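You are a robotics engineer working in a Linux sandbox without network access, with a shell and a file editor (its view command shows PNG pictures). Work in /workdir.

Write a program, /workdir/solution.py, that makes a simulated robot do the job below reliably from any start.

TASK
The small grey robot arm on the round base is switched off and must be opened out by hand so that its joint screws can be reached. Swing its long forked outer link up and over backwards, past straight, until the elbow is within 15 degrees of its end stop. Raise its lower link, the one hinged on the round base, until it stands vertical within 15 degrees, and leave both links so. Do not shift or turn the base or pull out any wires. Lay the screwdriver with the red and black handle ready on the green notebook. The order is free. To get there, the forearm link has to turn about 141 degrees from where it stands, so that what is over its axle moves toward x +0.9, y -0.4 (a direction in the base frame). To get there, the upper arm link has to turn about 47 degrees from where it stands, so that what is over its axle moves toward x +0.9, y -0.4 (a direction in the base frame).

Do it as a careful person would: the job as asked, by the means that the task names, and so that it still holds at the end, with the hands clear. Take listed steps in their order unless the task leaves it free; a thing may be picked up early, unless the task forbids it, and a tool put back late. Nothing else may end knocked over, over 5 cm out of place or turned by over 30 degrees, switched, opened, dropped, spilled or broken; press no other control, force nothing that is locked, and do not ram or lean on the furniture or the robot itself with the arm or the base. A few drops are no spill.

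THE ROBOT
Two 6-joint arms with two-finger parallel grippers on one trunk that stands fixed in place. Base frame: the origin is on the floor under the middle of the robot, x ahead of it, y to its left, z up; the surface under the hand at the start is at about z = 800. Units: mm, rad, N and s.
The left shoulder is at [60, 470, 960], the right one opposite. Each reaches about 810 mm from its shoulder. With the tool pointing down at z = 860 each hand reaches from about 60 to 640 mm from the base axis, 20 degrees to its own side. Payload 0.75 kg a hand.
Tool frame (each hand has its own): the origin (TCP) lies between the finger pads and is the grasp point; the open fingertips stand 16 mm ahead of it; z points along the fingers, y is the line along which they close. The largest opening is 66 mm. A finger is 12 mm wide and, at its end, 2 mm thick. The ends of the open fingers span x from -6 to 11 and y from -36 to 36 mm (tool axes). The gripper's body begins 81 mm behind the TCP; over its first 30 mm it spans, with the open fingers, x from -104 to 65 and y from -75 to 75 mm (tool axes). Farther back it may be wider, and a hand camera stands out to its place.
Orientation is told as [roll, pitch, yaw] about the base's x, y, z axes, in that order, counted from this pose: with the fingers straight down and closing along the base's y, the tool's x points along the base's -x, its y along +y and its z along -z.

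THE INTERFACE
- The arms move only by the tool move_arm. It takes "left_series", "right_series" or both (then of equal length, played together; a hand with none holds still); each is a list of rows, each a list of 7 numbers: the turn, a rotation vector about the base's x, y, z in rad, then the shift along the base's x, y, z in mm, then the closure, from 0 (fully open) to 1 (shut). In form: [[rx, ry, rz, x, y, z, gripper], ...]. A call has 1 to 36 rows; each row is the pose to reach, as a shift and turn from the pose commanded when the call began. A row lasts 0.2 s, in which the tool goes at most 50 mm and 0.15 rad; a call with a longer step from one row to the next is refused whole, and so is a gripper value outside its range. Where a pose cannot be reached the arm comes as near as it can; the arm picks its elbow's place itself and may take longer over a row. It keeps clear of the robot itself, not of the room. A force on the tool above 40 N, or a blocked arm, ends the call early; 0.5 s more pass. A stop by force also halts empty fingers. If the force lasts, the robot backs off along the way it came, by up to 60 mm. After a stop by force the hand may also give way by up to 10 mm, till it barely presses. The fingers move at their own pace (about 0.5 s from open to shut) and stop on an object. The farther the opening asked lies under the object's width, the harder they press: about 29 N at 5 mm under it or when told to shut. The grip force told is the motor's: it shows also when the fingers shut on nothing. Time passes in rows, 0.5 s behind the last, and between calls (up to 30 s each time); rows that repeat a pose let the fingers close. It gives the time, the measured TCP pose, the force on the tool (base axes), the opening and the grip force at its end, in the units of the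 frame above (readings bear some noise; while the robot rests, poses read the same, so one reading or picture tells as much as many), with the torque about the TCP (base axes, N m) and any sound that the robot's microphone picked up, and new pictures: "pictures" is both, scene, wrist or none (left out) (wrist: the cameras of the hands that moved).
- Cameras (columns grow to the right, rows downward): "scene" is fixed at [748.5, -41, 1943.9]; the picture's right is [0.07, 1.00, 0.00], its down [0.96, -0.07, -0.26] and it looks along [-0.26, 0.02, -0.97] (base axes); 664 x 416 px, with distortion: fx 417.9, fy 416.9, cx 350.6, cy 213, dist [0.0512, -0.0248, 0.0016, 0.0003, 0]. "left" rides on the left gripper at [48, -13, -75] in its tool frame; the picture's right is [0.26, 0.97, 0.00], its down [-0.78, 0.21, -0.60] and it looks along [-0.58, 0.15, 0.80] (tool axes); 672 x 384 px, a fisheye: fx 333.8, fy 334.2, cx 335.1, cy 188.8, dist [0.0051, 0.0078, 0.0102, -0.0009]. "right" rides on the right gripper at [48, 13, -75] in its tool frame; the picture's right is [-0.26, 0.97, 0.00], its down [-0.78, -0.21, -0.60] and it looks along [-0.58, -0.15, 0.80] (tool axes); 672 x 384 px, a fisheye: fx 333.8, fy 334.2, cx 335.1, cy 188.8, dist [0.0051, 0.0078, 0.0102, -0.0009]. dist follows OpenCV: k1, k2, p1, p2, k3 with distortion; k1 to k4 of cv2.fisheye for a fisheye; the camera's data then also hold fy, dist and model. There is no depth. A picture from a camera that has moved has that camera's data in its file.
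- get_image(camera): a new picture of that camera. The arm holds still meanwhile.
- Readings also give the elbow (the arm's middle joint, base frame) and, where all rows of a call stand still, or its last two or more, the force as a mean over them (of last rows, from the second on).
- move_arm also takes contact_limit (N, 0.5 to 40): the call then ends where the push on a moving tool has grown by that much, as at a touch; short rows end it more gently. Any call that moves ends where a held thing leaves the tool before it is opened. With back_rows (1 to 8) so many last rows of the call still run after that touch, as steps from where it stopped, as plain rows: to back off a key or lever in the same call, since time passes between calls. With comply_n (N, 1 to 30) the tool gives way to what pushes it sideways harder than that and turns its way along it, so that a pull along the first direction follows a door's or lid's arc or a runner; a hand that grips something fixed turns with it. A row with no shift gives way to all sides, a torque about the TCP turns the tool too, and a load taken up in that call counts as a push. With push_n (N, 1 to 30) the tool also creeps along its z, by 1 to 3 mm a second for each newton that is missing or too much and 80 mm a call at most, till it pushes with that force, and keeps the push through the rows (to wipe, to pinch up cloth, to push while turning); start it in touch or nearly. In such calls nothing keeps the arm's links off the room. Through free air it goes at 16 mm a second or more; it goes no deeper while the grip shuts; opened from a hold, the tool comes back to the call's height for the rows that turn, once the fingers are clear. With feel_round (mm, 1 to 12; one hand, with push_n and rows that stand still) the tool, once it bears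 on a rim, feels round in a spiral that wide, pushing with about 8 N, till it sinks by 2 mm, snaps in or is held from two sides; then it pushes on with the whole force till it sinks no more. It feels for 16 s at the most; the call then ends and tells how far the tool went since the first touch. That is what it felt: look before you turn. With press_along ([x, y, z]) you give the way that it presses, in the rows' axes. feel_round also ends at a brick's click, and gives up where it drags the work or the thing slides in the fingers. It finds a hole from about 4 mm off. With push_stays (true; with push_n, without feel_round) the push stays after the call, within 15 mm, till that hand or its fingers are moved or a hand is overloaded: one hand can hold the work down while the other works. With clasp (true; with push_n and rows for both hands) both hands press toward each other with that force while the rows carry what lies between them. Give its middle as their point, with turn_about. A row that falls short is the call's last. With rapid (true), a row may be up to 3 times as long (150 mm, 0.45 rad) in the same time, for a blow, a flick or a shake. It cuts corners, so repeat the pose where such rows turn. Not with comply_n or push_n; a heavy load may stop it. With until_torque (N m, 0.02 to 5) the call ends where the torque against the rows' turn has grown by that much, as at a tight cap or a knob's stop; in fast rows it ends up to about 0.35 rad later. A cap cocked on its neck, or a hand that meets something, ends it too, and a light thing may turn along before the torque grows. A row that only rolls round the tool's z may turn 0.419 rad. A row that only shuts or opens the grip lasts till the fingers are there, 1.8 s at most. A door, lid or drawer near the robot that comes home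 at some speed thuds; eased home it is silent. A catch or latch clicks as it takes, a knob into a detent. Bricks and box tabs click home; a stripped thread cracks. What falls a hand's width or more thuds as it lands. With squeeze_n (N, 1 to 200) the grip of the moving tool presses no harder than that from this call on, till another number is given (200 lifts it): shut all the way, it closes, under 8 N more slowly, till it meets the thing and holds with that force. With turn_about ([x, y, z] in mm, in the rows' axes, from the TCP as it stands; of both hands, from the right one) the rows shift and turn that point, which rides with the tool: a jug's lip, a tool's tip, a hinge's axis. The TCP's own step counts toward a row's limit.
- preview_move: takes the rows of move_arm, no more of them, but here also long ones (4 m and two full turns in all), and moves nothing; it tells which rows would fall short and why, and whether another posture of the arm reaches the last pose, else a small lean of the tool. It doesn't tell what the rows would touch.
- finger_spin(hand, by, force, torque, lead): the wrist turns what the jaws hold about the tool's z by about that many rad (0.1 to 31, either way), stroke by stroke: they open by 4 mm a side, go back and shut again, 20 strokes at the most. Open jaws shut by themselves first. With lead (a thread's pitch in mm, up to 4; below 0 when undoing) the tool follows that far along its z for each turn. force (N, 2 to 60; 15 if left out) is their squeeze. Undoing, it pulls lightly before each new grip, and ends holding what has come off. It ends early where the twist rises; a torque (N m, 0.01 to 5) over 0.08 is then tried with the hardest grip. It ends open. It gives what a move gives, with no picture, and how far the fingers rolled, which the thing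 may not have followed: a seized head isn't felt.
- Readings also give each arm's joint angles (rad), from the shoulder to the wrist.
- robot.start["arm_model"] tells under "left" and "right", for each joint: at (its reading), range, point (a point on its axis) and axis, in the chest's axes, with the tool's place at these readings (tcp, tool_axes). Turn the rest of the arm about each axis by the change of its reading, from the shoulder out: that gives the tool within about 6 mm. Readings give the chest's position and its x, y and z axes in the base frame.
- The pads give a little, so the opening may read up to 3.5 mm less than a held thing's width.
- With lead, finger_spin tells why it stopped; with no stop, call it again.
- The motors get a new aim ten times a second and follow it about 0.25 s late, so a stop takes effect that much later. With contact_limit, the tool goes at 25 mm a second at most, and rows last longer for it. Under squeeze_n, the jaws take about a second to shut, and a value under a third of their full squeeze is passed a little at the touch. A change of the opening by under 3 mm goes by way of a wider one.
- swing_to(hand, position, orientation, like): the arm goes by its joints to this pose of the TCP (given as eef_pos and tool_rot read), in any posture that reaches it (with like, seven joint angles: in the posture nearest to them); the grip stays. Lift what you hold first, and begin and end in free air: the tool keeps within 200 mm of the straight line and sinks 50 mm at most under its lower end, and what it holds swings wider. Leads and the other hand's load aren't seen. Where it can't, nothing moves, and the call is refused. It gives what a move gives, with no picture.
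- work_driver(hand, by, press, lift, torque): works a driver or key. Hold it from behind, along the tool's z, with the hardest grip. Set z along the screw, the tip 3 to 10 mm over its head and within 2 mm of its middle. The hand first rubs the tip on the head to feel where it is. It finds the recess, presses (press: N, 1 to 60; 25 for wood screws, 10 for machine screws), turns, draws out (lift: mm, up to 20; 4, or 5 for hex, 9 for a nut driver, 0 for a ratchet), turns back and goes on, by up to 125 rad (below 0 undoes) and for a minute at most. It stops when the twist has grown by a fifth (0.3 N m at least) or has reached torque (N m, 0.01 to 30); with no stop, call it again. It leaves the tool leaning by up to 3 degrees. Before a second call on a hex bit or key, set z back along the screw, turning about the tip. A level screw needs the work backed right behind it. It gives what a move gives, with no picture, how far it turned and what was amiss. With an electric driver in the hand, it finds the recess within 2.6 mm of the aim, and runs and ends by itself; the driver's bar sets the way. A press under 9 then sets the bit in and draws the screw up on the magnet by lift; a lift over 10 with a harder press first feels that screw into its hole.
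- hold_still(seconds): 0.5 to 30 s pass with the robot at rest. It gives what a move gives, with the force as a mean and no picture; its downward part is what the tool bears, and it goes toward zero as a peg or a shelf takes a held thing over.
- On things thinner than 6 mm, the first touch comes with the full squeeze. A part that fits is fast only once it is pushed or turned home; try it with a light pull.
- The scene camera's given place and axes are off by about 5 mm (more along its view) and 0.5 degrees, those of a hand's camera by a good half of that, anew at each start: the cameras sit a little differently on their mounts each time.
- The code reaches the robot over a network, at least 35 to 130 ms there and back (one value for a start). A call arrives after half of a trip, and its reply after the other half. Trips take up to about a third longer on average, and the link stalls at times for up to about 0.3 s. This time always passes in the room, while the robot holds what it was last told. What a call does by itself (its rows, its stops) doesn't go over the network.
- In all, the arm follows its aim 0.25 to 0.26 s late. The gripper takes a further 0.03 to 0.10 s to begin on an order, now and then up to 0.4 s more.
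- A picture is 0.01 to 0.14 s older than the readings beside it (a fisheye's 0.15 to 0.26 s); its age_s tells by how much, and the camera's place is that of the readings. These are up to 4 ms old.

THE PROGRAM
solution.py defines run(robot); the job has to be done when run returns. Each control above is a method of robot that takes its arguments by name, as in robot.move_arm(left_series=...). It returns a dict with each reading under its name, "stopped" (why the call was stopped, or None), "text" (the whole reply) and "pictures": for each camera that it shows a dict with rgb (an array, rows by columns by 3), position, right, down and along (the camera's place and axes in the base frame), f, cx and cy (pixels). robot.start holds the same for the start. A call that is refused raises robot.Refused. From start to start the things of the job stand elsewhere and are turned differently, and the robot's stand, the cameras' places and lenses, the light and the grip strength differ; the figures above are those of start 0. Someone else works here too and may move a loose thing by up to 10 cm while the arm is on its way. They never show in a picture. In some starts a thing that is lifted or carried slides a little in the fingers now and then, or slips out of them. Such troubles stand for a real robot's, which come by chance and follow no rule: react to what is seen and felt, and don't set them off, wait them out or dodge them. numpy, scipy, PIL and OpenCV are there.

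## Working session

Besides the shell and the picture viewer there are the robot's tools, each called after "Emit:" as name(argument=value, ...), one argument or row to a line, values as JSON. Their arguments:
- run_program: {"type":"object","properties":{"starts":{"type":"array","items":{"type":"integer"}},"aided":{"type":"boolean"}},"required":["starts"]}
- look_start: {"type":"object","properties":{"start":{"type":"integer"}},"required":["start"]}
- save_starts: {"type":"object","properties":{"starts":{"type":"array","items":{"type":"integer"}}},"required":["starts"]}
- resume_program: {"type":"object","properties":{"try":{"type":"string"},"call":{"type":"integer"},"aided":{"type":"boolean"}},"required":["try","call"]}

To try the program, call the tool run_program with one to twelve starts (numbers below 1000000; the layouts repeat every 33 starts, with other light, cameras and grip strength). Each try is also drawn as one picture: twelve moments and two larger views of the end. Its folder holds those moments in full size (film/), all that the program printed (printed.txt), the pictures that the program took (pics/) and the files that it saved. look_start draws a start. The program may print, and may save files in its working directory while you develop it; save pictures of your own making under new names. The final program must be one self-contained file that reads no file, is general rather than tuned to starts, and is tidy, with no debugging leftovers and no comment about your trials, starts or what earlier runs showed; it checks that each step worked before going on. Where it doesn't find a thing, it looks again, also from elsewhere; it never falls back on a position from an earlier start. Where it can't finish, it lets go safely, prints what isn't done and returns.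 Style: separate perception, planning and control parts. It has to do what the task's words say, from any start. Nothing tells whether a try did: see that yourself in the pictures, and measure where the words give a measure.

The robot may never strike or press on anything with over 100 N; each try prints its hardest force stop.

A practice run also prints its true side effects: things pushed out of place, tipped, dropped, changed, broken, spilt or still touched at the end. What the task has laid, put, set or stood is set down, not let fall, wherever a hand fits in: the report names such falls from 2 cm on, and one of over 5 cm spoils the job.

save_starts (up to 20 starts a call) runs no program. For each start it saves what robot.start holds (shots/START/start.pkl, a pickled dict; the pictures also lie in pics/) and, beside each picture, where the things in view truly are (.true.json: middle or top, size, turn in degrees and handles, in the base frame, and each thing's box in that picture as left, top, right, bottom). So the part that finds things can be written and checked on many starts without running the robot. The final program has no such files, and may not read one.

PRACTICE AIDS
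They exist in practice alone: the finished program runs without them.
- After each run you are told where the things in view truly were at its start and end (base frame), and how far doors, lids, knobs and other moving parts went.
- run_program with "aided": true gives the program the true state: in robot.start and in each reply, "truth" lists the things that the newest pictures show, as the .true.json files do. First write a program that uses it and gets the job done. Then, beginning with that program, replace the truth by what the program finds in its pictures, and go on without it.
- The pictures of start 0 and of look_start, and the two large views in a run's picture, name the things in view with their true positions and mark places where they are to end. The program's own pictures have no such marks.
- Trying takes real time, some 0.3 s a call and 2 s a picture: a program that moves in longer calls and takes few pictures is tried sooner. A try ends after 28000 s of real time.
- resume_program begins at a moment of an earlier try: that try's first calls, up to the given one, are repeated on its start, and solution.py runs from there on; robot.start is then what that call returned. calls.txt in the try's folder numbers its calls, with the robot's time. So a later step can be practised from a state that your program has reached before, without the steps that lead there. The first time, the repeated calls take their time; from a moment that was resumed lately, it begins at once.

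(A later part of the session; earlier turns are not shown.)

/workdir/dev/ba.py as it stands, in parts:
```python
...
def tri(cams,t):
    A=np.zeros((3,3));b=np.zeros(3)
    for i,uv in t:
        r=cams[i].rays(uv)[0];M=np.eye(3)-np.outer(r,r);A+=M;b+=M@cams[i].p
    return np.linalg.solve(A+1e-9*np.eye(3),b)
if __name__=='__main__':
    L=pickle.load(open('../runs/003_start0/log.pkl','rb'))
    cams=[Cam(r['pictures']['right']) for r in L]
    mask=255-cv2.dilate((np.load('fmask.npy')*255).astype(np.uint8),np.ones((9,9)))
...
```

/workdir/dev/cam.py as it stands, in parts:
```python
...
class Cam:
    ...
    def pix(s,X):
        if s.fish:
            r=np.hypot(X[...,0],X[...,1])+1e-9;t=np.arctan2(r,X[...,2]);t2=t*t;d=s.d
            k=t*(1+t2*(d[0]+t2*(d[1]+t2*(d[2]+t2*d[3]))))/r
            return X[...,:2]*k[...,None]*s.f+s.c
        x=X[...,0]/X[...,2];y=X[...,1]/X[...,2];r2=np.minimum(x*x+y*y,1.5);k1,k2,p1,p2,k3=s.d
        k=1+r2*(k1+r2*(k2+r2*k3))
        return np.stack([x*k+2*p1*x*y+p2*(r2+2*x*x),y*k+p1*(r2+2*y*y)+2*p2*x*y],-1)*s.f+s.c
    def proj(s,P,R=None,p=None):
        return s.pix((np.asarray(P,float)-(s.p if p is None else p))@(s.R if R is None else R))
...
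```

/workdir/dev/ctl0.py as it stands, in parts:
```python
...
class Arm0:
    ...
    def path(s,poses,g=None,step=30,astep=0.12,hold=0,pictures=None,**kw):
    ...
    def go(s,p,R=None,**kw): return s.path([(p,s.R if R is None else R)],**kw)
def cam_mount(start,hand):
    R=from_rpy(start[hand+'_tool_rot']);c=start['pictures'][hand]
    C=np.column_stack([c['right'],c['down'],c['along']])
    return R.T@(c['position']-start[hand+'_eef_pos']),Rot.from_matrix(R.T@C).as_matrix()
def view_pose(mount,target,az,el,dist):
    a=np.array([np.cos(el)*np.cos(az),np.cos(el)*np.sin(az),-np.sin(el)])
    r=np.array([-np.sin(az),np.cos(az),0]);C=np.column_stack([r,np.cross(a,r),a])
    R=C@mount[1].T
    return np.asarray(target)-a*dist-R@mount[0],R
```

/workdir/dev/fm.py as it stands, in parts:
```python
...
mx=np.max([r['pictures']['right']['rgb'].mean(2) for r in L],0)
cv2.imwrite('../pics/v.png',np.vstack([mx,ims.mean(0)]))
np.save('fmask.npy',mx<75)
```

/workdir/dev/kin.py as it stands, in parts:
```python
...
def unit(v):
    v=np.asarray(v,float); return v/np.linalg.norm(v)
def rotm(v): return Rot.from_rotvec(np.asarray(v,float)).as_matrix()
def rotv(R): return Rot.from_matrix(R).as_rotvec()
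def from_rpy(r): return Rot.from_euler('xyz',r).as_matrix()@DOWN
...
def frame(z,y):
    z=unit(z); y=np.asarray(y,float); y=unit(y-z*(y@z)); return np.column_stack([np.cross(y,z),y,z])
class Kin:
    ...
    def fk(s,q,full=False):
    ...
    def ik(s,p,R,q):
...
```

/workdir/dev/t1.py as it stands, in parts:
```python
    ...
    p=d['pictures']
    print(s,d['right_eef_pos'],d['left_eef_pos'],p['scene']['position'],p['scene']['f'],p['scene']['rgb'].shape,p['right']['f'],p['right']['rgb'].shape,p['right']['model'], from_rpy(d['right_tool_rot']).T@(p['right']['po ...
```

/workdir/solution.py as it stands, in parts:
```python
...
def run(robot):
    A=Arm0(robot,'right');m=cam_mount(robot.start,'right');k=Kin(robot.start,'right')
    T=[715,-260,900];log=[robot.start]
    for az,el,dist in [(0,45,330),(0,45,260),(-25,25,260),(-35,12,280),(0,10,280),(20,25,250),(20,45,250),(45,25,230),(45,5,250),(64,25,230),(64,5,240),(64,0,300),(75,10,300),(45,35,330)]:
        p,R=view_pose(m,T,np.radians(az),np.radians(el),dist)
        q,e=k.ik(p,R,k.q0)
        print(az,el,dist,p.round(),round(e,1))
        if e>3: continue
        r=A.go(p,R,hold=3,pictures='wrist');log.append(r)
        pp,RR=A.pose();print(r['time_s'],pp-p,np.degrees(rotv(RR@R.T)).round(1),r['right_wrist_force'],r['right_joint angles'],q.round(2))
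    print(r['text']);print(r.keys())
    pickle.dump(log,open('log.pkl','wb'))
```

View /workdir/pics/v.png

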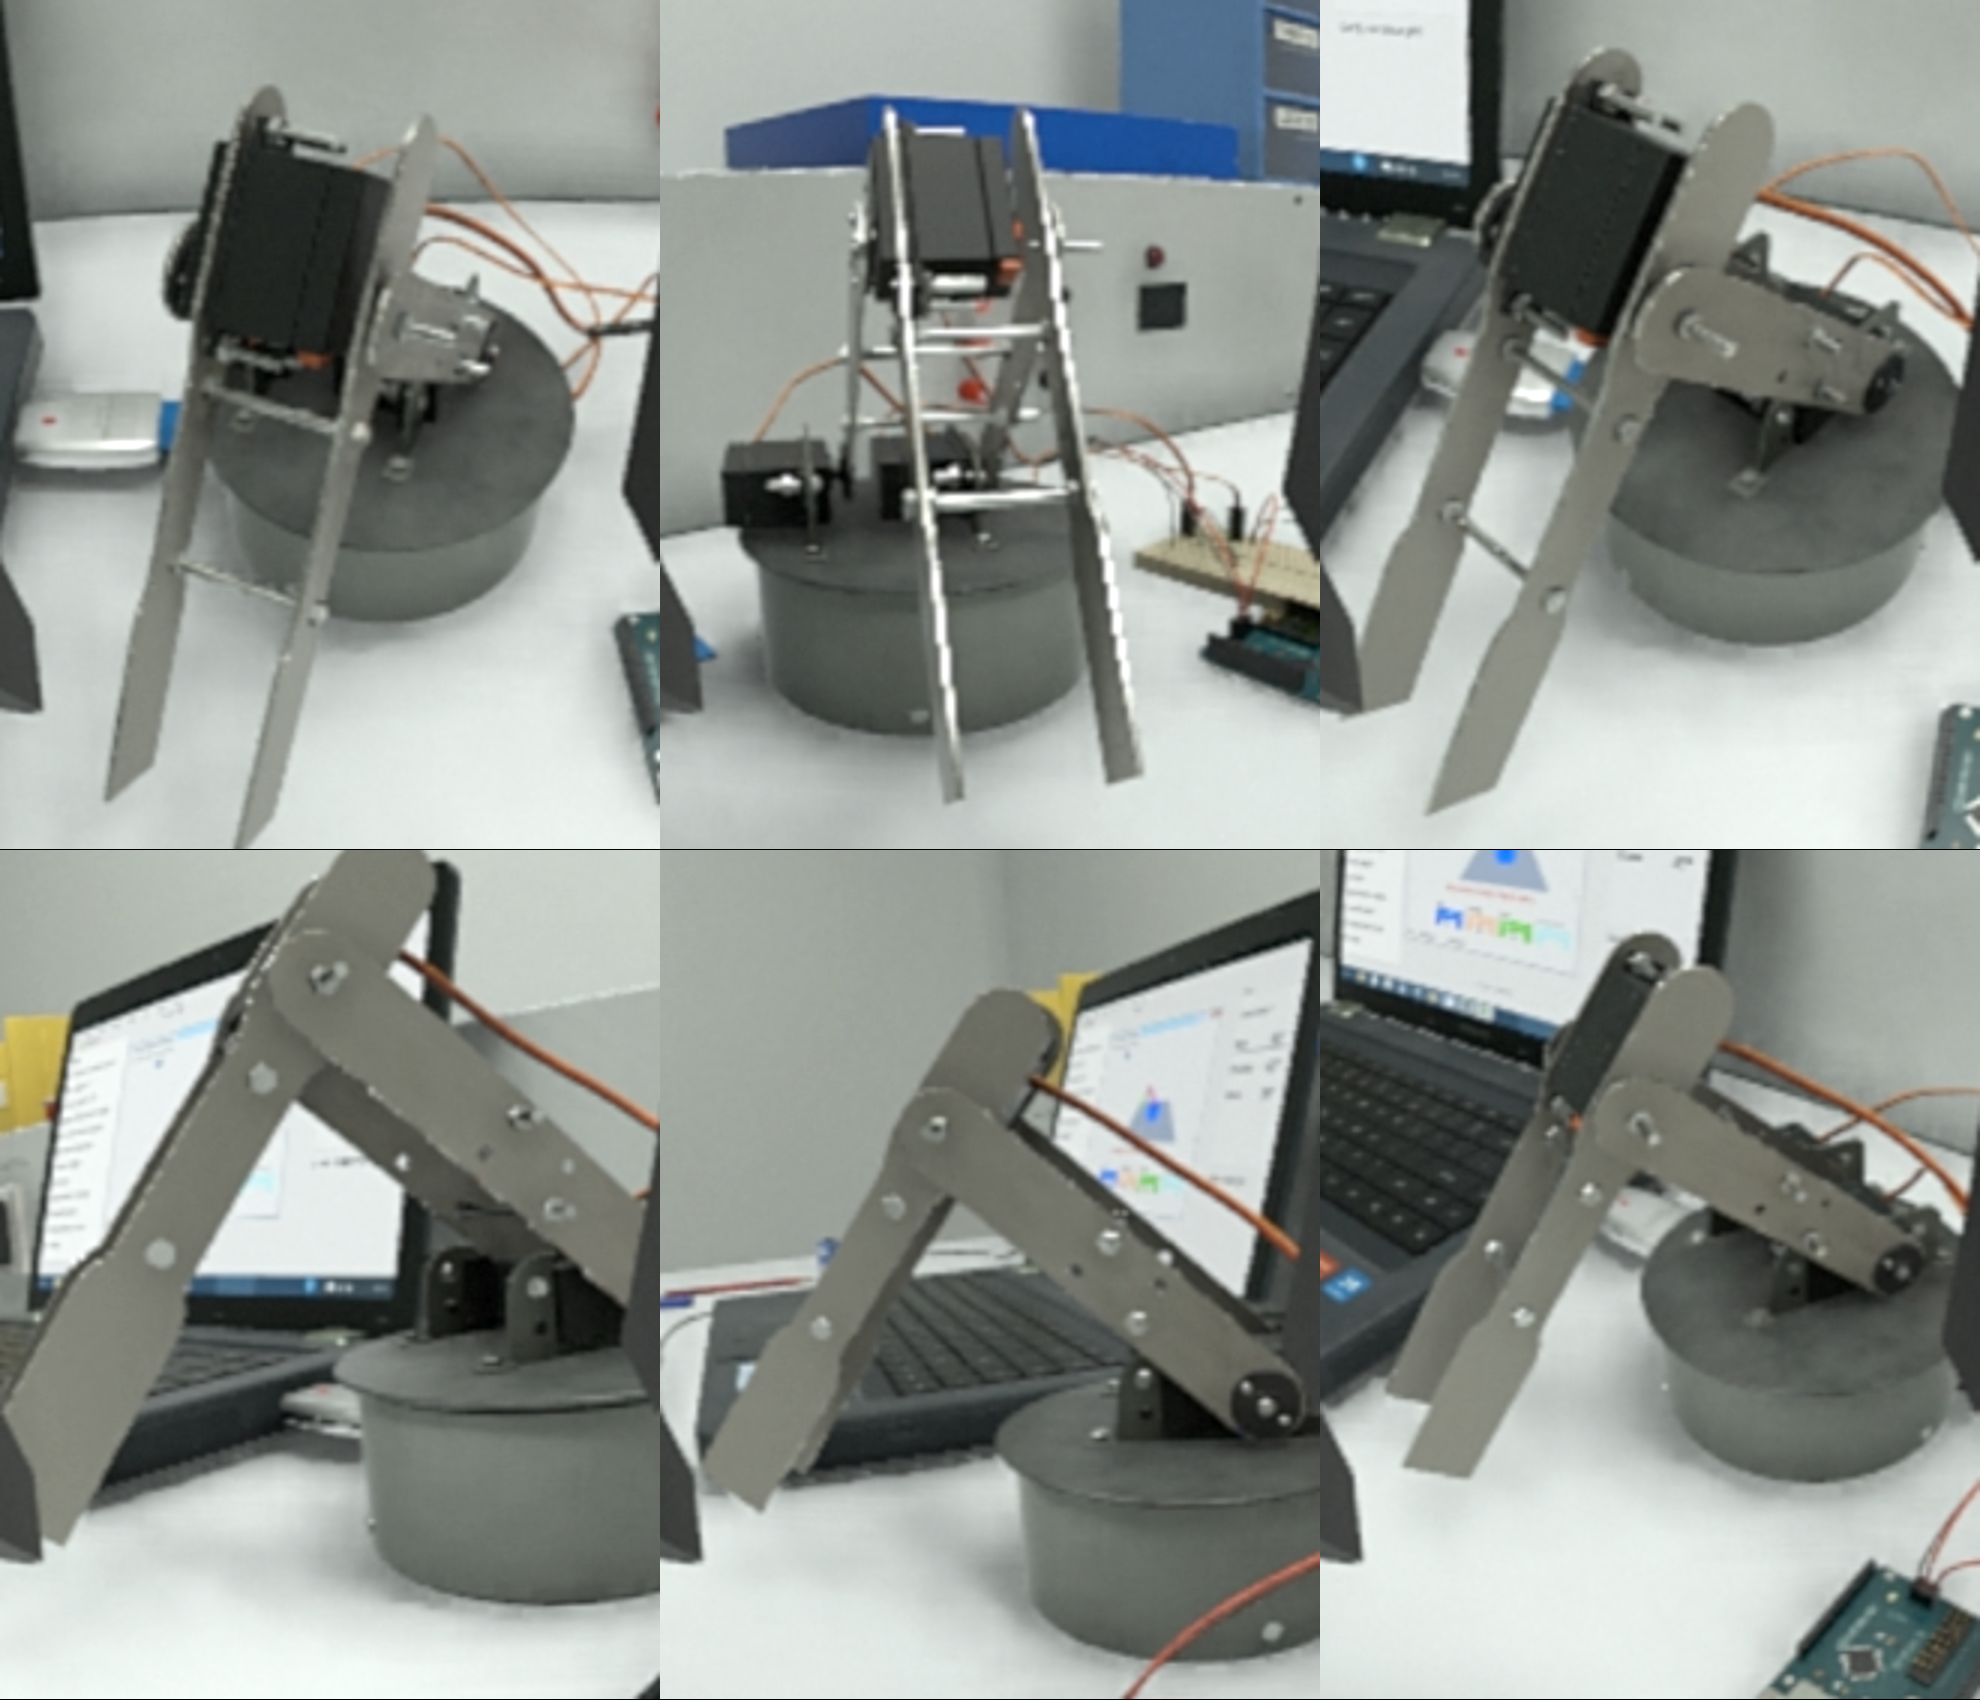

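```bash
cd /workdir/dev; cat > ba2.py <<'E'
from ba import *
np.set_printoptions(suppress=True,precision=1,linewidth=150)
L=pickle.load(open('../runs/003_start0/log.pkl','rb'))
cams=[Cam(r['pictures']['right']) for r in L]
ids=[0,1,2,3,5,6,7,9,10,11,13,14,15,17,18]
def raw(i,xy):
    x,y=xy
    if i in(3,6,7,14): x=180+(x%884+.5)/2.6-.5;y=20+(y%858+.5)/2.6-.5
    else: x=220+(x%660+.5)/3-.5;y=50+(y%850+.5)/3-.5
    return np.array([671-x,383-y])
H={'nb1':{6:(1253,303),7:(373,1240),14:(1171,1133),2:(361,432),9:(1627,430),11:(263,1079),17:(892,1206),18:(1588,1192)},
'nb2':{3:(456,510),6:(1214,443),7:(301,1407),14:(1087,1280),2:(319,614),9:(1553,600),11:(160,1253),17:(820,1327),18:(1522,1316)},
'fb2':{3:(298,510),6:(1094,433),7:(216,1358),2:(182,568),9:(1450,512),18:(1494,1248)},
'ntu':{3:(452,800),6:(1110,686),7:(167,1640),9:(1428,815),17:(702,1470),18:(1405,1466),5:(1143,775)},
'ntl':{6:(1161,708),7:(241,1638),2:(275,815),9:(1495,783),17:(763,1512),18:(1470,1477),5:(1108,783)},
'ftu':{3:(290,800),2:(107,800),7:(93,1566),18:(1388,1393),5:(964,797)},
'ftl':{2:(153,766),7:(163,1570),6:(1043,678),5:(946,802),9:(1410,700)},
'eln':{14:(1221,1043),17:(936,1128),11:(320,977),7:(424,1143),6:(1287,231),9:(1686,323),18:(1640,1123)},
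'elt':{3:(509,244),6:(1327,231),7:(464,1157),9:(1735,350),5:(1102,246)},
'sh':{17:(1266,1406),18:(1897,1268),9:(1885,383),7:(598,1313)},
'bs1':{3:(325,639),6:(1197,640),7:(375,1501),5:(918,716),11:(371,1526)},
'bs2':{14:(1639,1568),17:(1272,1632),18:(1926,1433)},
'ub1':{14:(1413,1156),17:(1109,1242),11:(520,1117),18:(1790,1186)},
'ub2':{14:(1453,1243),17:(1136,1323),11:(556,1210),18:(1811,1246)}}
HT=[[(ids.index(i),raw(i,xy)) for i,xy in h.items()] for h in H.values()]
T=HT+pickle.load(open('T.pkl','rb'))
R0=[c.R.copy() for c in cams];P0=[c.p.copy() for c in cams];n=len(cams)
def solve(T,X,x):
    ci=np.array([i for t in T for i,_ in t]);pi=np.array([k for k,t in enumerate(T) for _ in t]);uv=np.array([u for t in T for _,u in t])
    from scipy.sparse import coo_matrix,diags,vstack
    from scipy.sparse.linalg import spsolve
    def res(x,X):
        Rs=Rot.from_rotvec(x[:,:3]).as_matrix()@np.array(R0);ps=np.array(P0)+x[:,3:]
        return cams[0].pix(np.einsum('ni,nij->nj',X[pi]-ps[ci],Rs[ci]))-uv
    m=len(ci);pr=np.tile([1/.07]*3+[1/8.]*3,n)
    for it in range(40):
        r=res(x,X);w=1/np.sqrt(1+(r**2).sum(1)/max(0.7,20*0.7**it)**2)/0.5;w[pi<len(HT)]=2
        I=[];J=[];V=[]
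        for k in range(9):
            d=1e-5 if k<3 else 1e-3;x2=x.copy();X2=X.copy()
            if k<6:x2[:,k]+=d
            else:X2[:,k-6]+=d
            g=(res(x2,X2)-r)/d*w[:,None]
            for a in(0,1):I.append(np.arange(m)*2+a);J.append(ci*6+k if k<6 else 6*n+pi*3+k-6);V.append(g[:,a])
        A=coo_matrix((np.concatenate(V),(np.concatenate(I),np.concatenate(J))),shape=(2*m,6*n+3*len(X))).tocsr()
        D=np.r_[pr**2,np.full(3*len(X),1e-4)]
        dx=spsolve((A.T@A+diags(D)).tocsc(),-A.T@(r*w[:,None]).ravel()-np.r_[pr**2*x.ravel(),np.zeros(3*len(X))])
        x=x+dx[:6*n].reshape(-1,6);X=X+dx[6*n:].reshape(-1,3)
    e=np.linalg.norm(res(x,X),axis=1);print('med',np.median(e),(e<2).mean(),'hand',e[pi<len(HT)].mean(),e[pi<len(HT)].max())
    return X,x,np.array([e[pi==k].max() for k in range(len(T))])
X=np.array([tri(cams,t) for t in T]);ok=np.linalg.norm(X-[700,-260,850],axis=1)<600
T=[t for t,o in zip(T,ok) if o];X=X[ok]
X,x,e=solve(T,X,np.zeros((n,6)))
ok=e<2;ok[:len(HT)]=True;T=[t for t,o in zip(T,ok) if o];X,x,e=solve(T,X[ok],x)
print(np.c_[np.degrees(x[:,:3]),x[:,3:]])
ax=unit([0.43,0.9,0]);u=np.array([ax[1],-ax[0],0]);B=np.column_stack([u,ax,[0,0,1]])
for k,name in enumerate(H): print(name,X[k],(X[k]-[779,-291,866])@B)
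for i,c in enumerate(cams): c.R=rotm(x[i,:3])@R0[i];c.p=P0[i]+x[i,3:]
pickle.dump((cams,X,list(H),T),open('ba.pkl','wb'))
E
python3 ba2.py
```

```text
med 0.17825601808461028 0.8957393483709273 hand 0.5741439721575495 1.91159019463898
med 0.17245785552453147 0.9974747474747475 hand 0.5725132654335566 1.8130458054199168
[[-1.1  1.4 -1.8 -2.4  0.1 -1.3]
 [-0.2  1.4 -1.6 -3.  -0.4 -0.1]
 [-0.2  1.5 -1.6 -3.1  0.4  0.4]
 [ 0.4  0.4 -2.6 -1.3 -0.7 -2.4]
 [ 0.7 -0.3 -2.8  0.  -1.6 -2.6]
 [ 0.6  0.1 -2.8  1.7 -3.3 -3.5]
 [ 0.8  1.7 -1.4 -1.6 -0.1 -1.4]
 [-0.1  1.5 -1.4 -2.8  0.3  0.9]
 [ 0.9  2.  -0.7 -0.1  0.5  0.1]
 [ 2.4  1.3  0.5  3.7  2.1 -1.1]
 [ 0.2  3.1 -0.4 -2.4 -1.6  9.4]
 [ 1.7  1.9  0.6  3.1  1.5 -0.1]
 [ 2.   1.8  0.9  5.6  2.1  0.5]
 [ 0.9  2.   0.6  2.5  1.2  0.3]
 [ 0.6  1.8 -0.9  0.3 -0.6  0.9]]
nb1 [ 674.6 -267.2  926.7] [-104.5  -23.6   60.7]
nb2 [ 651.4 -256.7  892.1] [-129.9  -24.    26.1]
fb2 [ 666.4 -223.5  892.3] [-130.7   12.4   26.3]
ntu [ 608.8 -234.1  845.3] [-178.1  -22.   -20.7]
ntl [ 627.1 -242.6  831. ] [-157.9  -21.8  -35. ]
ftu [ 624. -201.  846.] [-178.6   14.4  -20. ]
ftl [ 642.1 -209.2  831.4] [-158.8   14.8  -34.6]
eln [ 686.3 -276.7  947.5] [-89.8 -27.1  81.5]
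elt [ 681.8 -287.9  946.8] [-89.1 -39.1  80.8]
sh [ 766.1 -312.5  868.4] [ -2.4 -24.9   2.4]
bs1 [ 714.7 -246.6  810.8] [-77.2  12.3 -55.2]
bs2 [ 756.6 -336.2  811.5] [ -0.7 -50.5 -54.5]
ub1 [ 726.9 -295.7  914.6] [-44.9 -26.7  48.6]
ub2 [ 732.3 -300.3  892.5] [-38.1 -28.5  26.5]
```

```bash
cd /workdir/dev; cat > rect.py <<'E'
from ba import *
cams,X,names,T=pickle.load(open('ba.pkl','rb'))
ax=unit([0.43,0.9,0]);u=np.array([ax[1],-ax[0],0]);z=np.array([0,0,1.])
S=np.array([779,-291,866.])
ids=[0,1,2,3,5,6,7,9,10,11,13,14,15,17,18]
E=S+u*-89.5+z*81.3
out=[]
for (o,ang,lat,rng) in((E,-53.8,-22.7,(-60,150)),(S-2.4*u+2.4*z,42.2,-25.5,(-40,170))):
  a=np.radians(ang);d=-u*np.cos(a)+z*np.sin(a);n=u*np.sin(a)+z*np.cos(a)
  for i in(14,17,13):
    r,t=np.meshgrid(np.arange(*rng,1/6),np.arange(22,-22,-1/6))
    P=o+lat*ax+r[...,None]*d+t[...,None]*n
    uv=cams[ids.index(i)].proj(P).astype(np.float32)
    im=cv2.remap(cams[ids.index(i)].rgb,uv[...,0],uv[...,1],cv2.INTER_CUBIC)
    im=cv2.convertScaleAbs(im,alpha=1.4)
    for rr in range(rng[0],rng[1],10):
        for tt in(-10,0,10): cv2.circle(im,((rr-rng[0])*6,(22-tt)*6),1,(255,0,0),-1)
        cv2.putText(im,str(rr),((rr-rng[0])*6-8,12),0,.4,(255,255,0))
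    out.append(im)
cv2.imwrite('../pics/v.png',np.vstack(out)[...,::-1])
L=pickle.load(open('../runs/003_start0/log.pkl','rb'));k=Kin(L[0],'right')
for r in L:
    p,R=k.fk(np.array(r['right_joint angles'])[k.idx]);print((p-r['right_eef_pos']).round(1),np.degrees(rotv(R@from_rpy(r['right_tool_rot']).T)).round(2))
E
python3 rect.py
cat > ex2.py <<'E'
def run(robot):
    A=Arm0(robot,'right');k=Kin(robot.start,'right');log=[]
    def goq(q,n=1,hold=0):
        q0=goq.q;r=A.path([k.fk(q0+(q-q0)*i/n) for i in range(1,n+1)],step=49,astep=.14,hold=hold);goq.q=q.copy()
        r.pop('pictures',None);log.append((q.copy(),r))
        print(r['time_s'],q.round(3),(np.array(r['right_joint angles'])[k.idx]-q).round(3),r['right_wrist_force'])
    goq.q=k.q0
    for p,z,y in(([600,-350,1000],[.5,.8,-.3],[-.8,.5,0]),([400,-200,950],[0,0,-1],[0,1,0]),([720,-400,1080],[.8,.5,-.1],[0,0,1])):
        q,e=k.ik(np.array(p,float),frame(z,y),[0,.3,1.2,.5,1,-.5]);print(e)
        goq(q,20)
        for rep in range(2):goq(q)
        r=robot.hold_still(seconds=5);goq(q)
        for j in ([0,1,4],[2,3,5]):
            d=np.zeros(6);d[j]=0.02
            for s in(1,2,3,4,5,4,3,2,1,0,-1,-2,-3,-2,-1,0): goq(q+d*s)
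    pickle.dump(log,open('log.pkl','wb'))
E
cat kin.py ctl0.py ex2.py > ../solution.py
```

```text
[ 0.   0.  -0.5] [-0.05  0.06  0.02]
[-0.  -0.7 -0.6] [-0.08  0.1  -0.16]
[ 0.  -0.4 -0.6] [-0.02  0.03 -0.11]
[-0.4  0.3  0.5] [ 0.02 -0.01  0.06]
[ 0.  -0.2  0.4] [ 0.09 -0.04 -0.04]
[-0.1 -0.5 -0.1] [ 0.13 -0.02 -0.11]
[ 0.1 -0.2  0.1] [ 0.02 -0.05 -0.02]
[-0.1 -0.5  0.5] [ 0.05 -0.03 -0.05]
[ 0.1 -0.3  0.9] [ 0.05 -0.15 -0.01]
[0.3 0.2 1.3] [ 0.01 -0.15 -0.08]
[-0.4  0.5 -0.3] [-0.05  0.06  0.02]
[-0.3  0.1 -0.3] [-0.02  0.07 -0.11]
[-0.5  0.4 -0.5] [-0.02  0.06  0.04]
[-0.   0.4 -0.5] [ 0.04  0.1  -0.01]
[-0.   0.5  0.5] [-0.04 -0.07 -0.01]
```

Emit:
run_program(
  starts=[0],
  aided=true,
)

```text
start 0: the program ran to its end; ended at 112 s after 111 calls; force stops 0; side effects: none; picture: runs/004_start0/film.png
truly, at the start (base frame, mm): forearm link middle [696.0, -251.0, 938.0], turned to 39.0 degrees (shut 0.0, open 180.0); upper arm link middle [742.0, -276.0, 903.0], turned to 42.8 degrees (shut 15.0, open 165.0); cross screwdriver middle [368.0, -179.0, 815.0], turned 134.0 degrees; notebook middle [356.0, 222.0, 806.0], turned -10.0 degrees; square usb plug middle [515.0, -282.0, 806.0], turned -90.0 degrees
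truly, at the end (base frame, mm): forearm link middle [696.0, -251.0, 938.0], turned to 39.0 degrees (shut 0.0, open 180.0); upper arm link middle [742.0, -276.0, 903.0], turned to 42.8 degrees (shut 15.0, open 165.0); cross screwdriver middle [368.0, -179.0, 815.0], turned 134.0 degrees; notebook middle [356.0, 222.0, 806.0], turned -10.0 degrees; elbow servo lead middle [767.0, -308.0, 909.0]; shoulder servo lead middle [788.0, -365.0, 868.0]; elbow lead socket middle [782.0, -373.0, 861.0], turned -22.0 degrees; elbow servo plug middle [785.0, -361.0, 857.0], turned -22.0 degrees; red jumper wire middle [734.0, -382.0, 845.0]; brown jumper wire middle [733.0, -380.0, 843.0]; grey signal wire middle [774.0, -406.0, 841.0]; red power wire middle [723.0, -422.0, 829.0]; arm turntable middle [774.0, -272.0, 862.0], turned to 150.0 degrees (shut 0.0, open 180.0); second shoulder servo lead middle [830.0, -322.0, 857.0]; base servo lead middle [801.0, -397.0, 833.0]; green link wire middle [717.0, -446.0, 819.0]
truly, parts that move: forearm link turns from 0 (shut) to 180 (open) degrees: 39 at the start, 39 to 39 on the way, 39 at the end; upper arm link turns from 15 (shut) to 165 (open) degrees: 42.8 at the start, 42.8 to 42.8 on the way, 42.8 at the end; board socket slides from 0 (shut) to 0 (open) mm: -0 at the start, -0 to -0 on the way, -0 at the end; arm turntable turns from 0 (shut) to 180 (open) degrees: 150 at the start, 150 to 150 on the way, 150 at the end; right arrow key slides from 0 (shut) to 2 (open) mm: -0 at the start, -0 to -0 on the way, -0 at the end; end key slides from 0 (shut) to 2 (open) mm: -0 at the start, -0 to -0 on the way, -0 at the end; touchpad menu button slides from 0 (shut) to 1 (open) mm: -0 at the start, -0 to -0 on the way, -0 at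 the end; down arrow key slides from 0 (shut) to 2 (open) mm: -0 at the start, -0 to -0 on the way, -0 at the end
9  0.034  0.033 -0.002 -0.029] [12.5, -1.5, -6.3]
95.2 [-0.092  0.52   1.32   1.786  0.624 -0.345] [ 0.005  0.033  0.034  0.022 -0.004 -0.02 ] [1.8, -0.4, -9.2]
95.9 [-0.112  0.5    1.32   1.786  0.604 -0.345] [ 0.006  0.032  0.033  0.019 -0.007 -0.02 ] [2.5, -0.6, -8.4]
96.7 [-0.132  0.48   1.32   1.786  0.584 -0.345] [ 0.005  0.037  0.029  0.022 -0.005 -0.018] [2.3, -0.4, -7.2]
97.4 [-0.112  0.5    1.32   1.786  0.604 -0.345] [-0.     0.015  0.029  0.04  -0.018 -0.042] [11.3, -0.3, -0.4]
98.2 [-0.092  0.52   1.32   1.786  0.624 -0.345] [-0.001 -0.005  0.027  0.026 -0.02  -0.023] [-15.7, 1.6, 0.6]
98.9 [-0.072  0.54   1.32   1.786  0.644 -0.345] [-0.    -0.011  0.027  0.024 -0.021 -0.022] [-7.5, 0.7, 3.2]
99.7 [-0.072  0.54   1.34   1.806  0.644 -0.325] [-0.    -0.009  0.018  0.023 -0.016 -0.028] [1.2, 0.0, 4.9]
100.4 [-0.072  0.54   1.36   1.826  0.644 -0.305] [-0.    -0.008  0.008  0.01  -0.016 -0.011] [0.4, -0.1, 5.3]
101.2 [-0.072  0.54   1.38   1.846  0.644 -0.285] [ 0.002 -0.008  0.016  0.02  -0.016 -0.024] [3.1, 1.1, 4.3]
102.0 [-0.072  0.54   1.4    1.866  0.644 -0.265] [ 0.002 -0.006  0.019  0.022 -0.016 -0.026] [0.7, -0.4, 4.2]
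102.8 [-0.072  0.54   1.42   1.886  0.644 -0.245] [ 0.002 -0.006  0.016  0.016 -0.014 -0.022] [3.5, -1.4, 3.7]
103.5 [-0.072  0.54   1.4    1.866  0.644 -0.265] [ 0.002 -0.006  0.033  0.029 -0.016 -0.021] [-14.2, 1.3, 0.7]
104.7 [-0.072  0.54   1.38   1.846  0.644 -0.285] [ 0.002 -0.006  0.028  0.022 -0.01  -0.019] [-14.6, 1.2, -0.2]
105.4 [-0.072  0.54   1.36   1.826  0.644 -0.305] [ 0.002 -0.006  0.028  0.022 -0.01  -0.009] [-17.5, 1.6, 0.2]
106.2 [-0.072  0.54   1.34   1.806  0.644 -0.325] [ 0.002 -0.006  0.028  0.018 -0.01  -0.01 ] [-16.4, 1.5, 0.0]
106.9 [-0.072  0.54   1.32   1.786  0.644 -0.345] [ 0.002 -0.006  0.027  0.01  -0.012 -0.008] [-15.2, 1.1, -0.8]
107.9 [-0.072  0.54   1.3    1.766  0.644 -0.365] [ 0.002 -0.006  0.033  0.023 -0.009 -0.021] [-16.2, 0.3, -1.0]
108.6 [-0.072  0.54   1.28   1.746  0.644 -0.385] [ 0.002 -0.006  0.032  0.029 -0.009 -0.023] [-17.6, 2.2, 0.5]
109.5 [-0.072  0.54   1.26   1.726  0.644 -0.405] [-0.    -0.006  0.028  0.025 -0.007 -0.016] [-18.3, 2.2, -0.3]
110.2 [-0.072  0.54   1.28   1.746  0.644 -0.385] [-0.    -0.004  0.008  0.017 -0.007 -0.018] [1.0, -1.1, 4.0]
111.0 [-0.072  0.54   1.3    1.766  0.644 -0.365] [-0.    -0.002  0.006  0.009 -0.007 -0.012] [1.3, 0.2, 4.5]
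111.7 [-0.072  0.54   1.32   1.786  0.644 -0.345] [-0.    -0.002  0.01   0.022 -0.009 -0.022] [0.8, -1.5, 3.6]
```

View /workdir/pics/v.png

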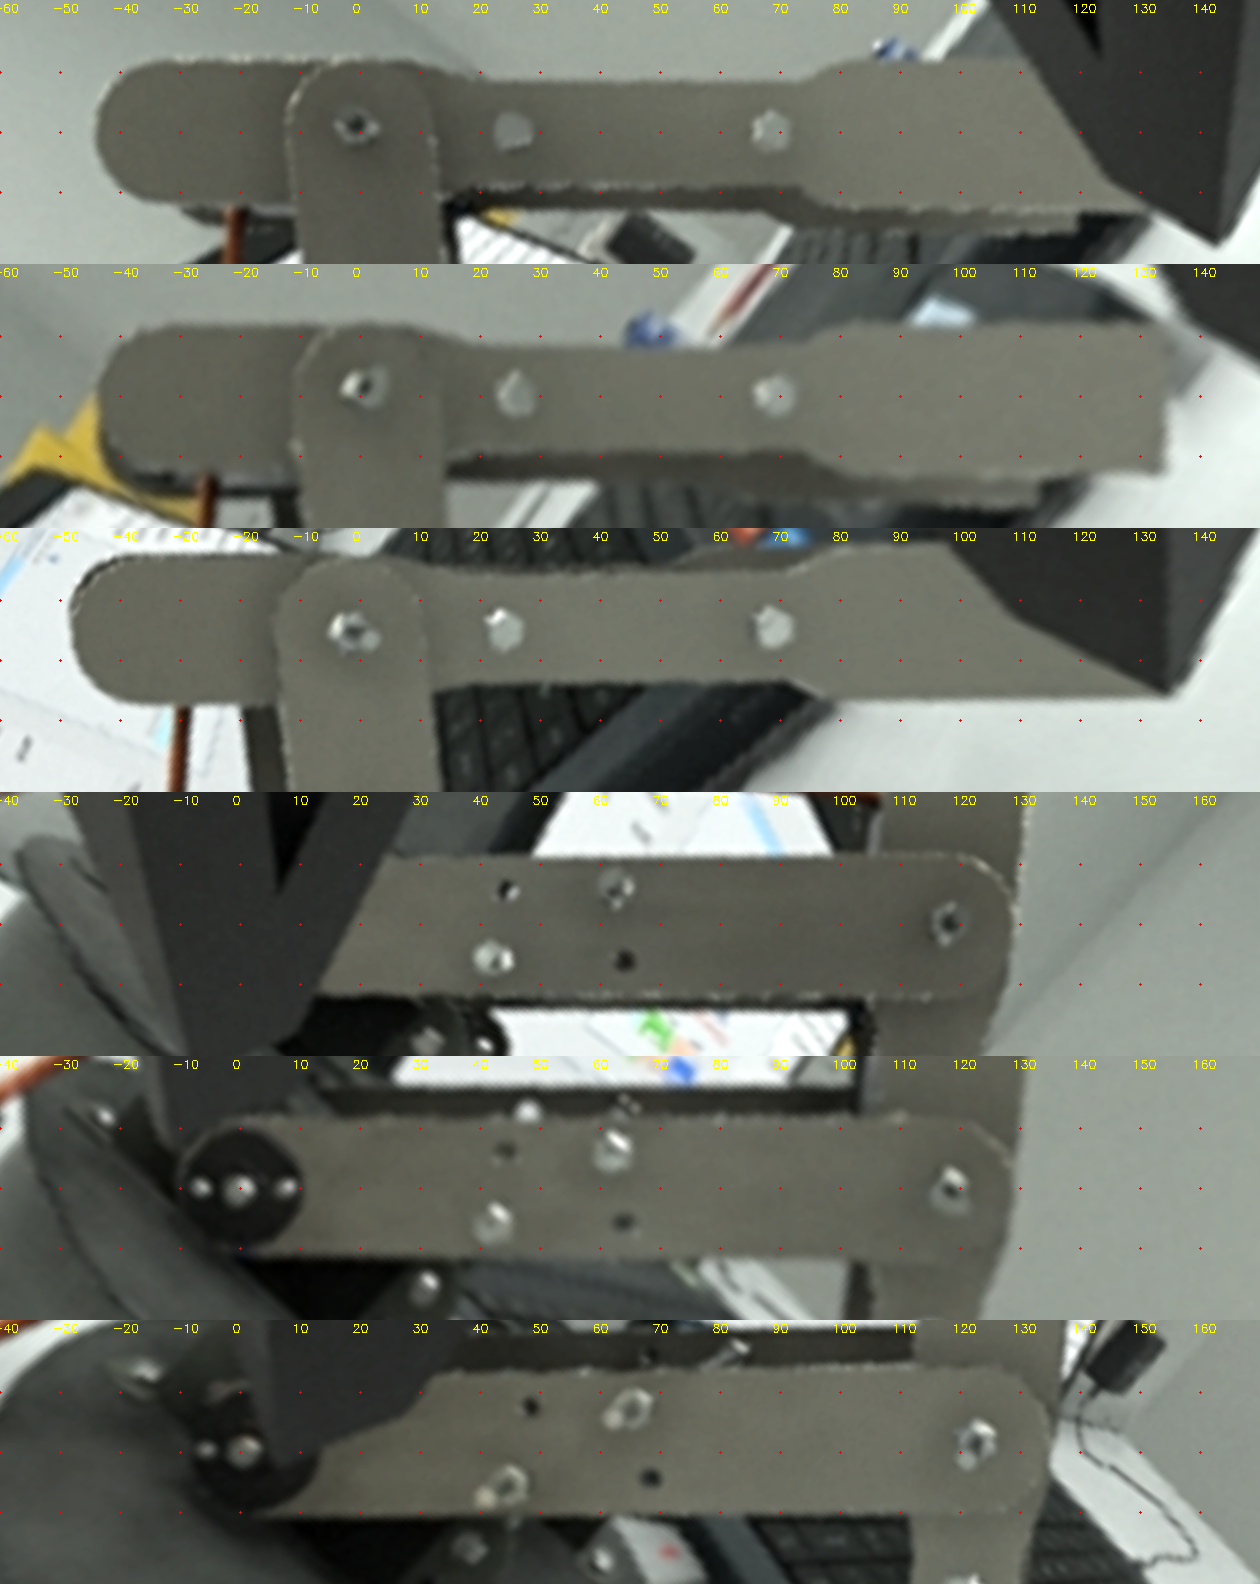

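```bash
cd /workdir; head -78 runs/004_start0/printed.txt | cut -c1-150
```

```text
0.0004606580875633289
4.8 [-0.094  0.432  1.651  1.506  1.023 -1.992] [-0.007 -0.001 -0.    -0.01   0.026  0.002] [1.9, -0.2, 5.0]
5.5 [-0.094  0.432  1.651  1.506  1.023 -1.992] [-0.007  0.001  0.002 -0.007  0.026 -0.001] [-0.7, -0.8, 5.8]
6.3 [-0.094  0.432  1.651  1.506  1.023 -1.992] [-0.007  0.001  0.002 -0.007  0.026 -0.001] [-1.0, 0.5, 5.5]
12.6 [-0.094  0.432  1.651  1.506  1.023 -1.992] [-0.009  0.003  0.004 -0.005  0.024 -0.001] [-2.4, 0.4, 4.5]
13.3 [-0.074  0.452  1.651  1.506  1.043 -1.992] [-0.012  0.     0.004 -0.002  0.013 -0.001] [-2.0, 0.6, 4.9]
14.1 [-0.054  0.472  1.651  1.506  1.063 -1.992] [-0.012 -0.003  0.004 -0.005  0.016 -0.001] [-0.5, 0.6, 4.6]
14.8 [-0.034  0.492  1.651  1.506  1.083 -1.992] [-0.011  0.     0.004 -0.005  0.017 -0.001] [-7.7, 0.3, 2.9]
15.8 [-0.014  0.512  1.651  1.506  1.103 -1.992] [-0.007 -0.004  0.012  0.     0.009 -0.008] [-4.0, 0.9, 3.9]
16.5 [ 0.006  0.532  1.651  1.506  1.123 -1.992] [-0.009 -0.003  0.011 -0.002  0.01  -0.001] [-6.7, 0.6, 2.9]
17.3 [-0.014  0.512  1.651  1.506  1.103 -1.992] [-0.002  0.017  0.011 -0.003  0.023  0.002] [0.2, -0.7, -1.9]
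18.0 [-0.034  0.492  1.651  1.506  1.083 -1.992] [-0.003  0.037  0.011 -0.002  0.024 -0.001] [4.9, 0.2, -7.2]
18.8 [-0.054  0.472  1.651  1.506  1.063 -1.992] [-0.002  0.039  0.011 -0.005  0.019  0.002] [6.5, -0.8, -8.3]
19.6 [-0.074  0.452  1.651  1.506  1.043 -1.992] [-0.006  0.044  0.009 -0.005  0.029  0.002] [4.2, -0.6, -7.8]
20.4 [-0.094  0.432  1.651  1.506  1.023 -1.992] [-0.005  0.046  0.002 -0.01   0.029  0.009] [2.9, -0.2, -8.1]
21.1 [-0.114  0.412  1.651  1.506  1.003 -1.992] [-0.003  0.045  0.002 -0.005  0.023  0.004] [7.4, -1.5, -7.2]
22.0 [-0.134  0.392  1.651  1.506  0.983 -1.992] [-0.002  0.044 -0.    -0.007  0.024  0.008] [9.4, -2.4, -6.7]
22.7 [-0.154  0.372  1.651  1.506  0.963 -1.992] [-0.007  0.047 -0.    -0.005  0.028  0.002] [5.8, -0.9, -6.9]
23.5 [-0.134  0.392  1.651  1.506  0.983 -1.992] [-0.013  0.027 -0.    -0.005  0.015  0.001] [2.0, -0.2, -3.2]
24.2 [-0.114  0.412  1.651  1.506  1.003 -1.992] [-0.013  0.007 -0.    -0.007  0.018  0.006] [-8.9, 2.4, 0.0]
25.0 [-0.094  0.432  1.651  1.506  1.023 -1.992] [-0.014 -0.006  0.005 -0.005  0.015 -0.001] [1.7, 0.2, 3.7]
25.7 [-0.094  0.432  1.671  1.526  1.023 -1.972] [-0.012 -0.001 -0.001 -0.006  0.015 -0.007] [1.1, -0.2, 5.4]
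26.5 [-0.094  0.432  1.691  1.546  1.023 -1.952] [-0.011  0.001 -0.007 -0.01   0.019 -0.005] [1.7, -0.1, 4.5]
27.2 [-0.094  0.432  1.711  1.566  1.023 -1.932] [-0.009  0.001  0.005 -0.002  0.019 -0.009] [2.9, -0.7, 3.5]
28.1 [-0.094  0.432  1.731  1.586  1.023 -1.912] [-0.009  0.001 -0.001 -0.005  0.019 -0.004] [1.7, -1.5, 5.2]
28.8 [-0.094  0.432  1.751  1.606  1.023 -1.892] [-0.009  0.001  0.001 -0.006  0.019 -0.007] [3.0, -1.0, 4.5]
29.6 [-0.094  0.432  1.731  1.586  1.023 -1.912] [-0.009  0.001  0.018  0.004  0.017  0.001] [-12.0, 0.1, 1.4]
30.3 [-0.094  0.432  1.711  1.566  1.023 -1.932] [-0.009  0.001  0.017  0.001  0.017  0.002] [-12.9, 1.0, 1.5]
31.1 [-0.094  0.432  1.691  1.546  1.023 -1.952] [-0.009  0.003  0.014  0.006  0.019 -0.001] [-14.9, 2.8, 1.7]
31.8 [-0.094  0.432  1.671  1.526  1.023 -1.972] [-0.009  0.003  0.017  0.001  0.019  0.002] [-14.1, 0.8, 0.2]
32.6 [-0.094  0.432  1.651  1.506  1.023 -1.992] [-0.009  0.003  0.012 -0.003  0.017  0.008] [-12.7, 0.6, 1.4]
33.3 [-0.094  0.432  1.631  1.486  1.023 -2.012] [-0.009  0.003  0.008 -0.008  0.017  0.014] [-13.1, 0.6, 0.4]
34.1 [-0.094  0.432  1.611  1.466  1.023 -2.032] [-0.009  0.003  0.014  0.004  0.017  0.006] [-13.8, 2.0, 0.2]
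34.8 [-0.094  0.432  1.591  1.446  1.023 -2.052] [-0.009  0.003  0.009 -0.004  0.017  0.013] [-14.4, 2.3, -0.8]
35.6 [-0.094  0.432  1.611  1.466  1.023 -2.032] [-0.007  0.003 -0.004 -0.009  0.019 -0.005] [2.1, -0.5, 4.1]
36.5 [-0.094  0.432  1.631  1.486  1.023 -2.012] [-0.007  0.003  0.001 -0.002  0.019 -0.006] [1.6, -1.3, 4.0]
37.3 [-0.094  0.432  1.651  1.506  1.023 -1.992] [-0.007  0.004  0.002 -0.007  0.017  0.001] [4.6, -1.3, 4.3]
0.00046910052472167173
41.8 [6.710e-01 2.980e-01 1.541e+00 1.000e-03 1.303e+00 6.700e-01] [-0.008  0.02   0.032  0.008 -0.018 -0.01 ] [3.2, 2.5, -8.2]
42.6 [6.710e-01 2.980e-01 1.541e+00 1.000e-03 1.303e+00 6.700e-01] [-0.006  0.02   0.03   0.004 -0.018 -0.007] [5.0, 3.0, -6.8]
43.3 [6.710e-01 2.980e-01 1.541e+00 1.000e-03 1.303e+00 6.700e-01] [-0.006  0.018  0.03   0.004 -0.018 -0.007] [4.7, 3.1, -6.1]
49.6 [6.710e-01 2.980e-01 1.541e+00 1.000e-03 1.303e+00 6.700e-01] [-0.006  0.016  0.028  0.004 -0.018 -0.007] [6.0, 5.2, -4.5]
50.4 [6.910e-01 3.180e-01 1.541e+00 1.000e-03 1.323e+00 6.700e-01] [-0.007 -0.004  0.028  0.001 -0.024 -0.003] [0.6, -0.1, -1.7]
51.1 [7.110e-01 3.380e-01 1.541e+00 1.000e-03 1.343e+00 6.700e-01] [-0.006 -0.017  0.025  0.001 -0.017 -0.003] [-10.0, -8.4, -0.9]
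51.9 [7.310e-01 3.580e-01 1.541e+00 1.000e-03 1.363e+00 6.700e-01] [-0.005 -0.021  0.023 -0.001 -0.016 -0.003] [-8.6, -8.9, -1.8]
52.6 [7.510e-01 3.780e-01 1.541e+00 1.000e-03 1.383e+00 6.700e-01] [-0.006 -0.024  0.021 -0.003 -0.013 -0.002] [-7.0, -6.8, -0.4]
53.4 [7.710e-01 3.980e-01 1.541e+00 1.000e-03 1.403e+00 6.700e-01] [-0.005 -0.018  0.021 -0.001 -0.012 -0.002] [-11.1, -10.0, -1.2]
54.1 [7.510e-01 3.780e-01 1.541e+00 1.000e-03 1.383e+00 6.700e-01] [ 0.003  0.004  0.021 -0.001 -0.002 -0.002] [-4.4, -2.6, -2.1]
54.9 [7.310e-01 3.580e-01 1.541e+00 1.000e-03 1.363e+00 6.700e-01] [ 0.002  0.022  0.021 -0.001 -0.005  0.   ] [8.5, 8.0, -3.6]
55.6 [7.110e-01 3.380e-01 1.541e+00 1.000e-03 1.343e+00 6.700e-01] [ 0.003  0.025  0.021 -0.001 -0.004  0.   ] [6.6, 5.8, -4.1]
56.4 [6.910e-01 3.180e-01 1.541e+00 1.000e-03 1.323e+00 6.700e-01] [ 0.004  0.022  0.021 -0.003 -0.     0.   ] [4.3, 5.7, -4.1]
57.1 [6.710e-01 2.980e-01 1.541e+00 1.000e-03 1.303e+00 6.700e-01] [ 0.001  0.016  0.025 -0.001 -0.01  -0.003] [14.6, 12.0, 0.3]
58.0 [6.510e-01 2.780e-01 1.541e+00 1.000e-03 1.283e+00 6.700e-01] [ 0.003  0.022  0.025 -0.001 -0.004 -0.003] [3.8, 4.5, -6.4]
58.8 [6.310e-01 2.580e-01 1.541e+00 1.000e-03 1.263e+00 6.700e-01] [ 0.001  0.016  0.025 -0.001 -0.01  -0.002] [12.6, 11.2, -0.2]
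59.5 [6.110e-01 2.380e-01 1.541e+00 1.000e-03 1.243e+00 6.700e-01] [ 0.     0.022  0.025  0.001 -0.007 -0.003] [6.5, 4.8, -4.6]
60.2 [6.310e-01 2.580e-01 1.541e+00 1.000e-03 1.263e+00 6.700e-01] [-0.003  0.002  0.025 -0.003 -0.02  -0.002] [3.9, 1.7, -1.9]
61.0 [6.510e-01 2.780e-01 1.541e+00 1.000e-03 1.283e+00 6.700e-01] [-0.002 -0.018  0.025  0.001 -0.018  0.   ] [-1.3, -1.9, 1.0]
61.8 [6.710e-01 2.980e-01 1.541e+00 1.000e-03 1.303e+00 6.700e-01] [-0.003 -0.02   0.025  0.001 -0.015  0.   ] [-4.3, -4.3, 0.6]
62.5 [0.671 0.298 1.561 0.021 1.303 0.69 ] [ 0.001 -0.02   0.026 -0.004 -0.013 -0.001] [3.2, 2.9, 5.0]
63.2 [0.671 0.298 1.581 0.041 1.303 0.71 ] [ 0.001 -0.019  0.021 -0.004 -0.015 -0.001] [2.7, 1.6, 5.9]
64.0 [0.671 0.298 1.601 0.061 1.303 0.73 ] [ 0.001 -0.019  0.017 -0.007 -0.011 -0.002] [0.2, 0.5, 3.8]
65.0 [0.671 0.298 1.621 0.081 1.303 0.75 ] [ 0.001 -0.019  0.021 -0.006 -0.011 -0.005] [3.0, 1.8, 4.5]
65.7 [0.671 0.298 1.641 0.101 1.303 0.77 ] [ 0.001 -0.019  0.021 -0.008 -0.013  0.003] [2.4, 2.3, 4.0]
66.5 [0.671 0.298 1.621 0.081 1.303 0.75 ] [ 0.001 -0.019  0.035  0.001 -0.013  0.002] [-10.8, -7.4, -2.4]
67.3 [0.671 0.298 1.601 0.061 1.303 0.73 ] [ 0.001 -0.017  0.022 -0.002 -0.004  0.005] [-9.2, -7.8, -0.5]
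68.1 [0.671 0.298 1.581 0.041 1.303 0.71 ] [ 0.001 -0.017  0.026  0.001 -0.004  0.004] [-10.8, -7.3, -1.0]
68.9 [0.671 0.298 1.561 0.021 1.303 0.69 ] [ 0.003 -0.017  0.029 -0.004 -0.004  0.01 ] [-10.8, -8.3, -1.1]
69.7 [6.710e-01 2.980e-01 1.541e+00 1.000e-03 1.303e+00 6.700e-01] [ 0.003 -0.017  0.032  0.002 -0.008  0.009] [-9.5, -7.5, -1.6]
70.4 [ 0.671  0.298  1.521 -0.019  1.303  0.65 ] [ 0.003 -0.015  0.025 -0.002 -0.006  0.01 ] [-11.0, -9.3, -2.9]
71.2 [ 0.671  0.298  1.501 -0.039  1.303  0.63 ] [ 0.003 -0.015  0.028  0.002 -0.006  0.004] [-12.2, -8.5, -2.8]
71.9 [ 0.671  0.298  1.481 -0.059  1.303  0.61 ] [ 0.003 -0.015  0.032  0.    -0.006  0.004] [-11.1, -7.0, -1.7]
72.8 [ 0.671  0.298  1.501 -0.039  1.303  0.63 ] [ 0.003 -0.015  0.021 -0.003 -0.01  -0.003] [3.1, 2.2, 5.9]
73.5 [ 0.671  0.298  1.521 -0.019  1.303  0.65 ] [ 0.003 -0.015  0.018 -0.005 -0.011  0.001] [1.6, 1.6, 6.0]
74.3 [6.710e-01 2.980e-01 1.541e+00 1.000e-03 1.303e+00 6.700e-01] [ 0.003 -0.015  0.021 -0.008 -0.013  0.002] [1.5, 0.6, 3.5]
0.0006132477091061765
78.8 [-0.072  0.54   1.32   1.786  0.644 -0.345] [ 0.004 -0.009  0.031  0.012 -0.002 -0.009] [-17.6, 0.0, 0.2]
79.6 [-0.072  0.54   1.32   1.786  0.644 -0.345] [ 0.002 -0.009  0.029  0.02  -0.003 -0.02 ] [-17.1, -0.1, 1.3]
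80.3 [-0.072  0.54   1.32   1.786  0.644 -0.345] [ 0.002 -0.008  0.029  0.022 -0.003 -0.02 ] [-16.9, 0.8, 0.5]
```

```bash
cd /workdir/dev; cat > ex3.py <<'E'
def run(robot):
    A=Arm0(robot,'right');B=Arm0(robot,'left');log=[]
    m=cam_mount(robot.start,'left')
    P=np.array([480,20,1060.])
    zt=unit([0.55,0.83,0])
    A.go(P+[0,-100,60],frame(zt,[-1,0,0]))
    p,R=view_pose(m,P-zt*70,np.radians(-33),np.radians(20),260)
    B.go(p,R)
    for g in(0,1):
      for roll in(0,-1.57,):
        R=rotm(zt*roll)@frame(zt,[-1,0,0])
        A.go(P,R,g=g,hold=4,pictures='wrist');log.append(A.last)
        log.append(robot.get_image(camera='left'))
    pickle.dump(log,open('log.pkl','wb'))
E
cat kin.py ctl0.py ex3.py > ../solution.py
```

```text
(no output)
```

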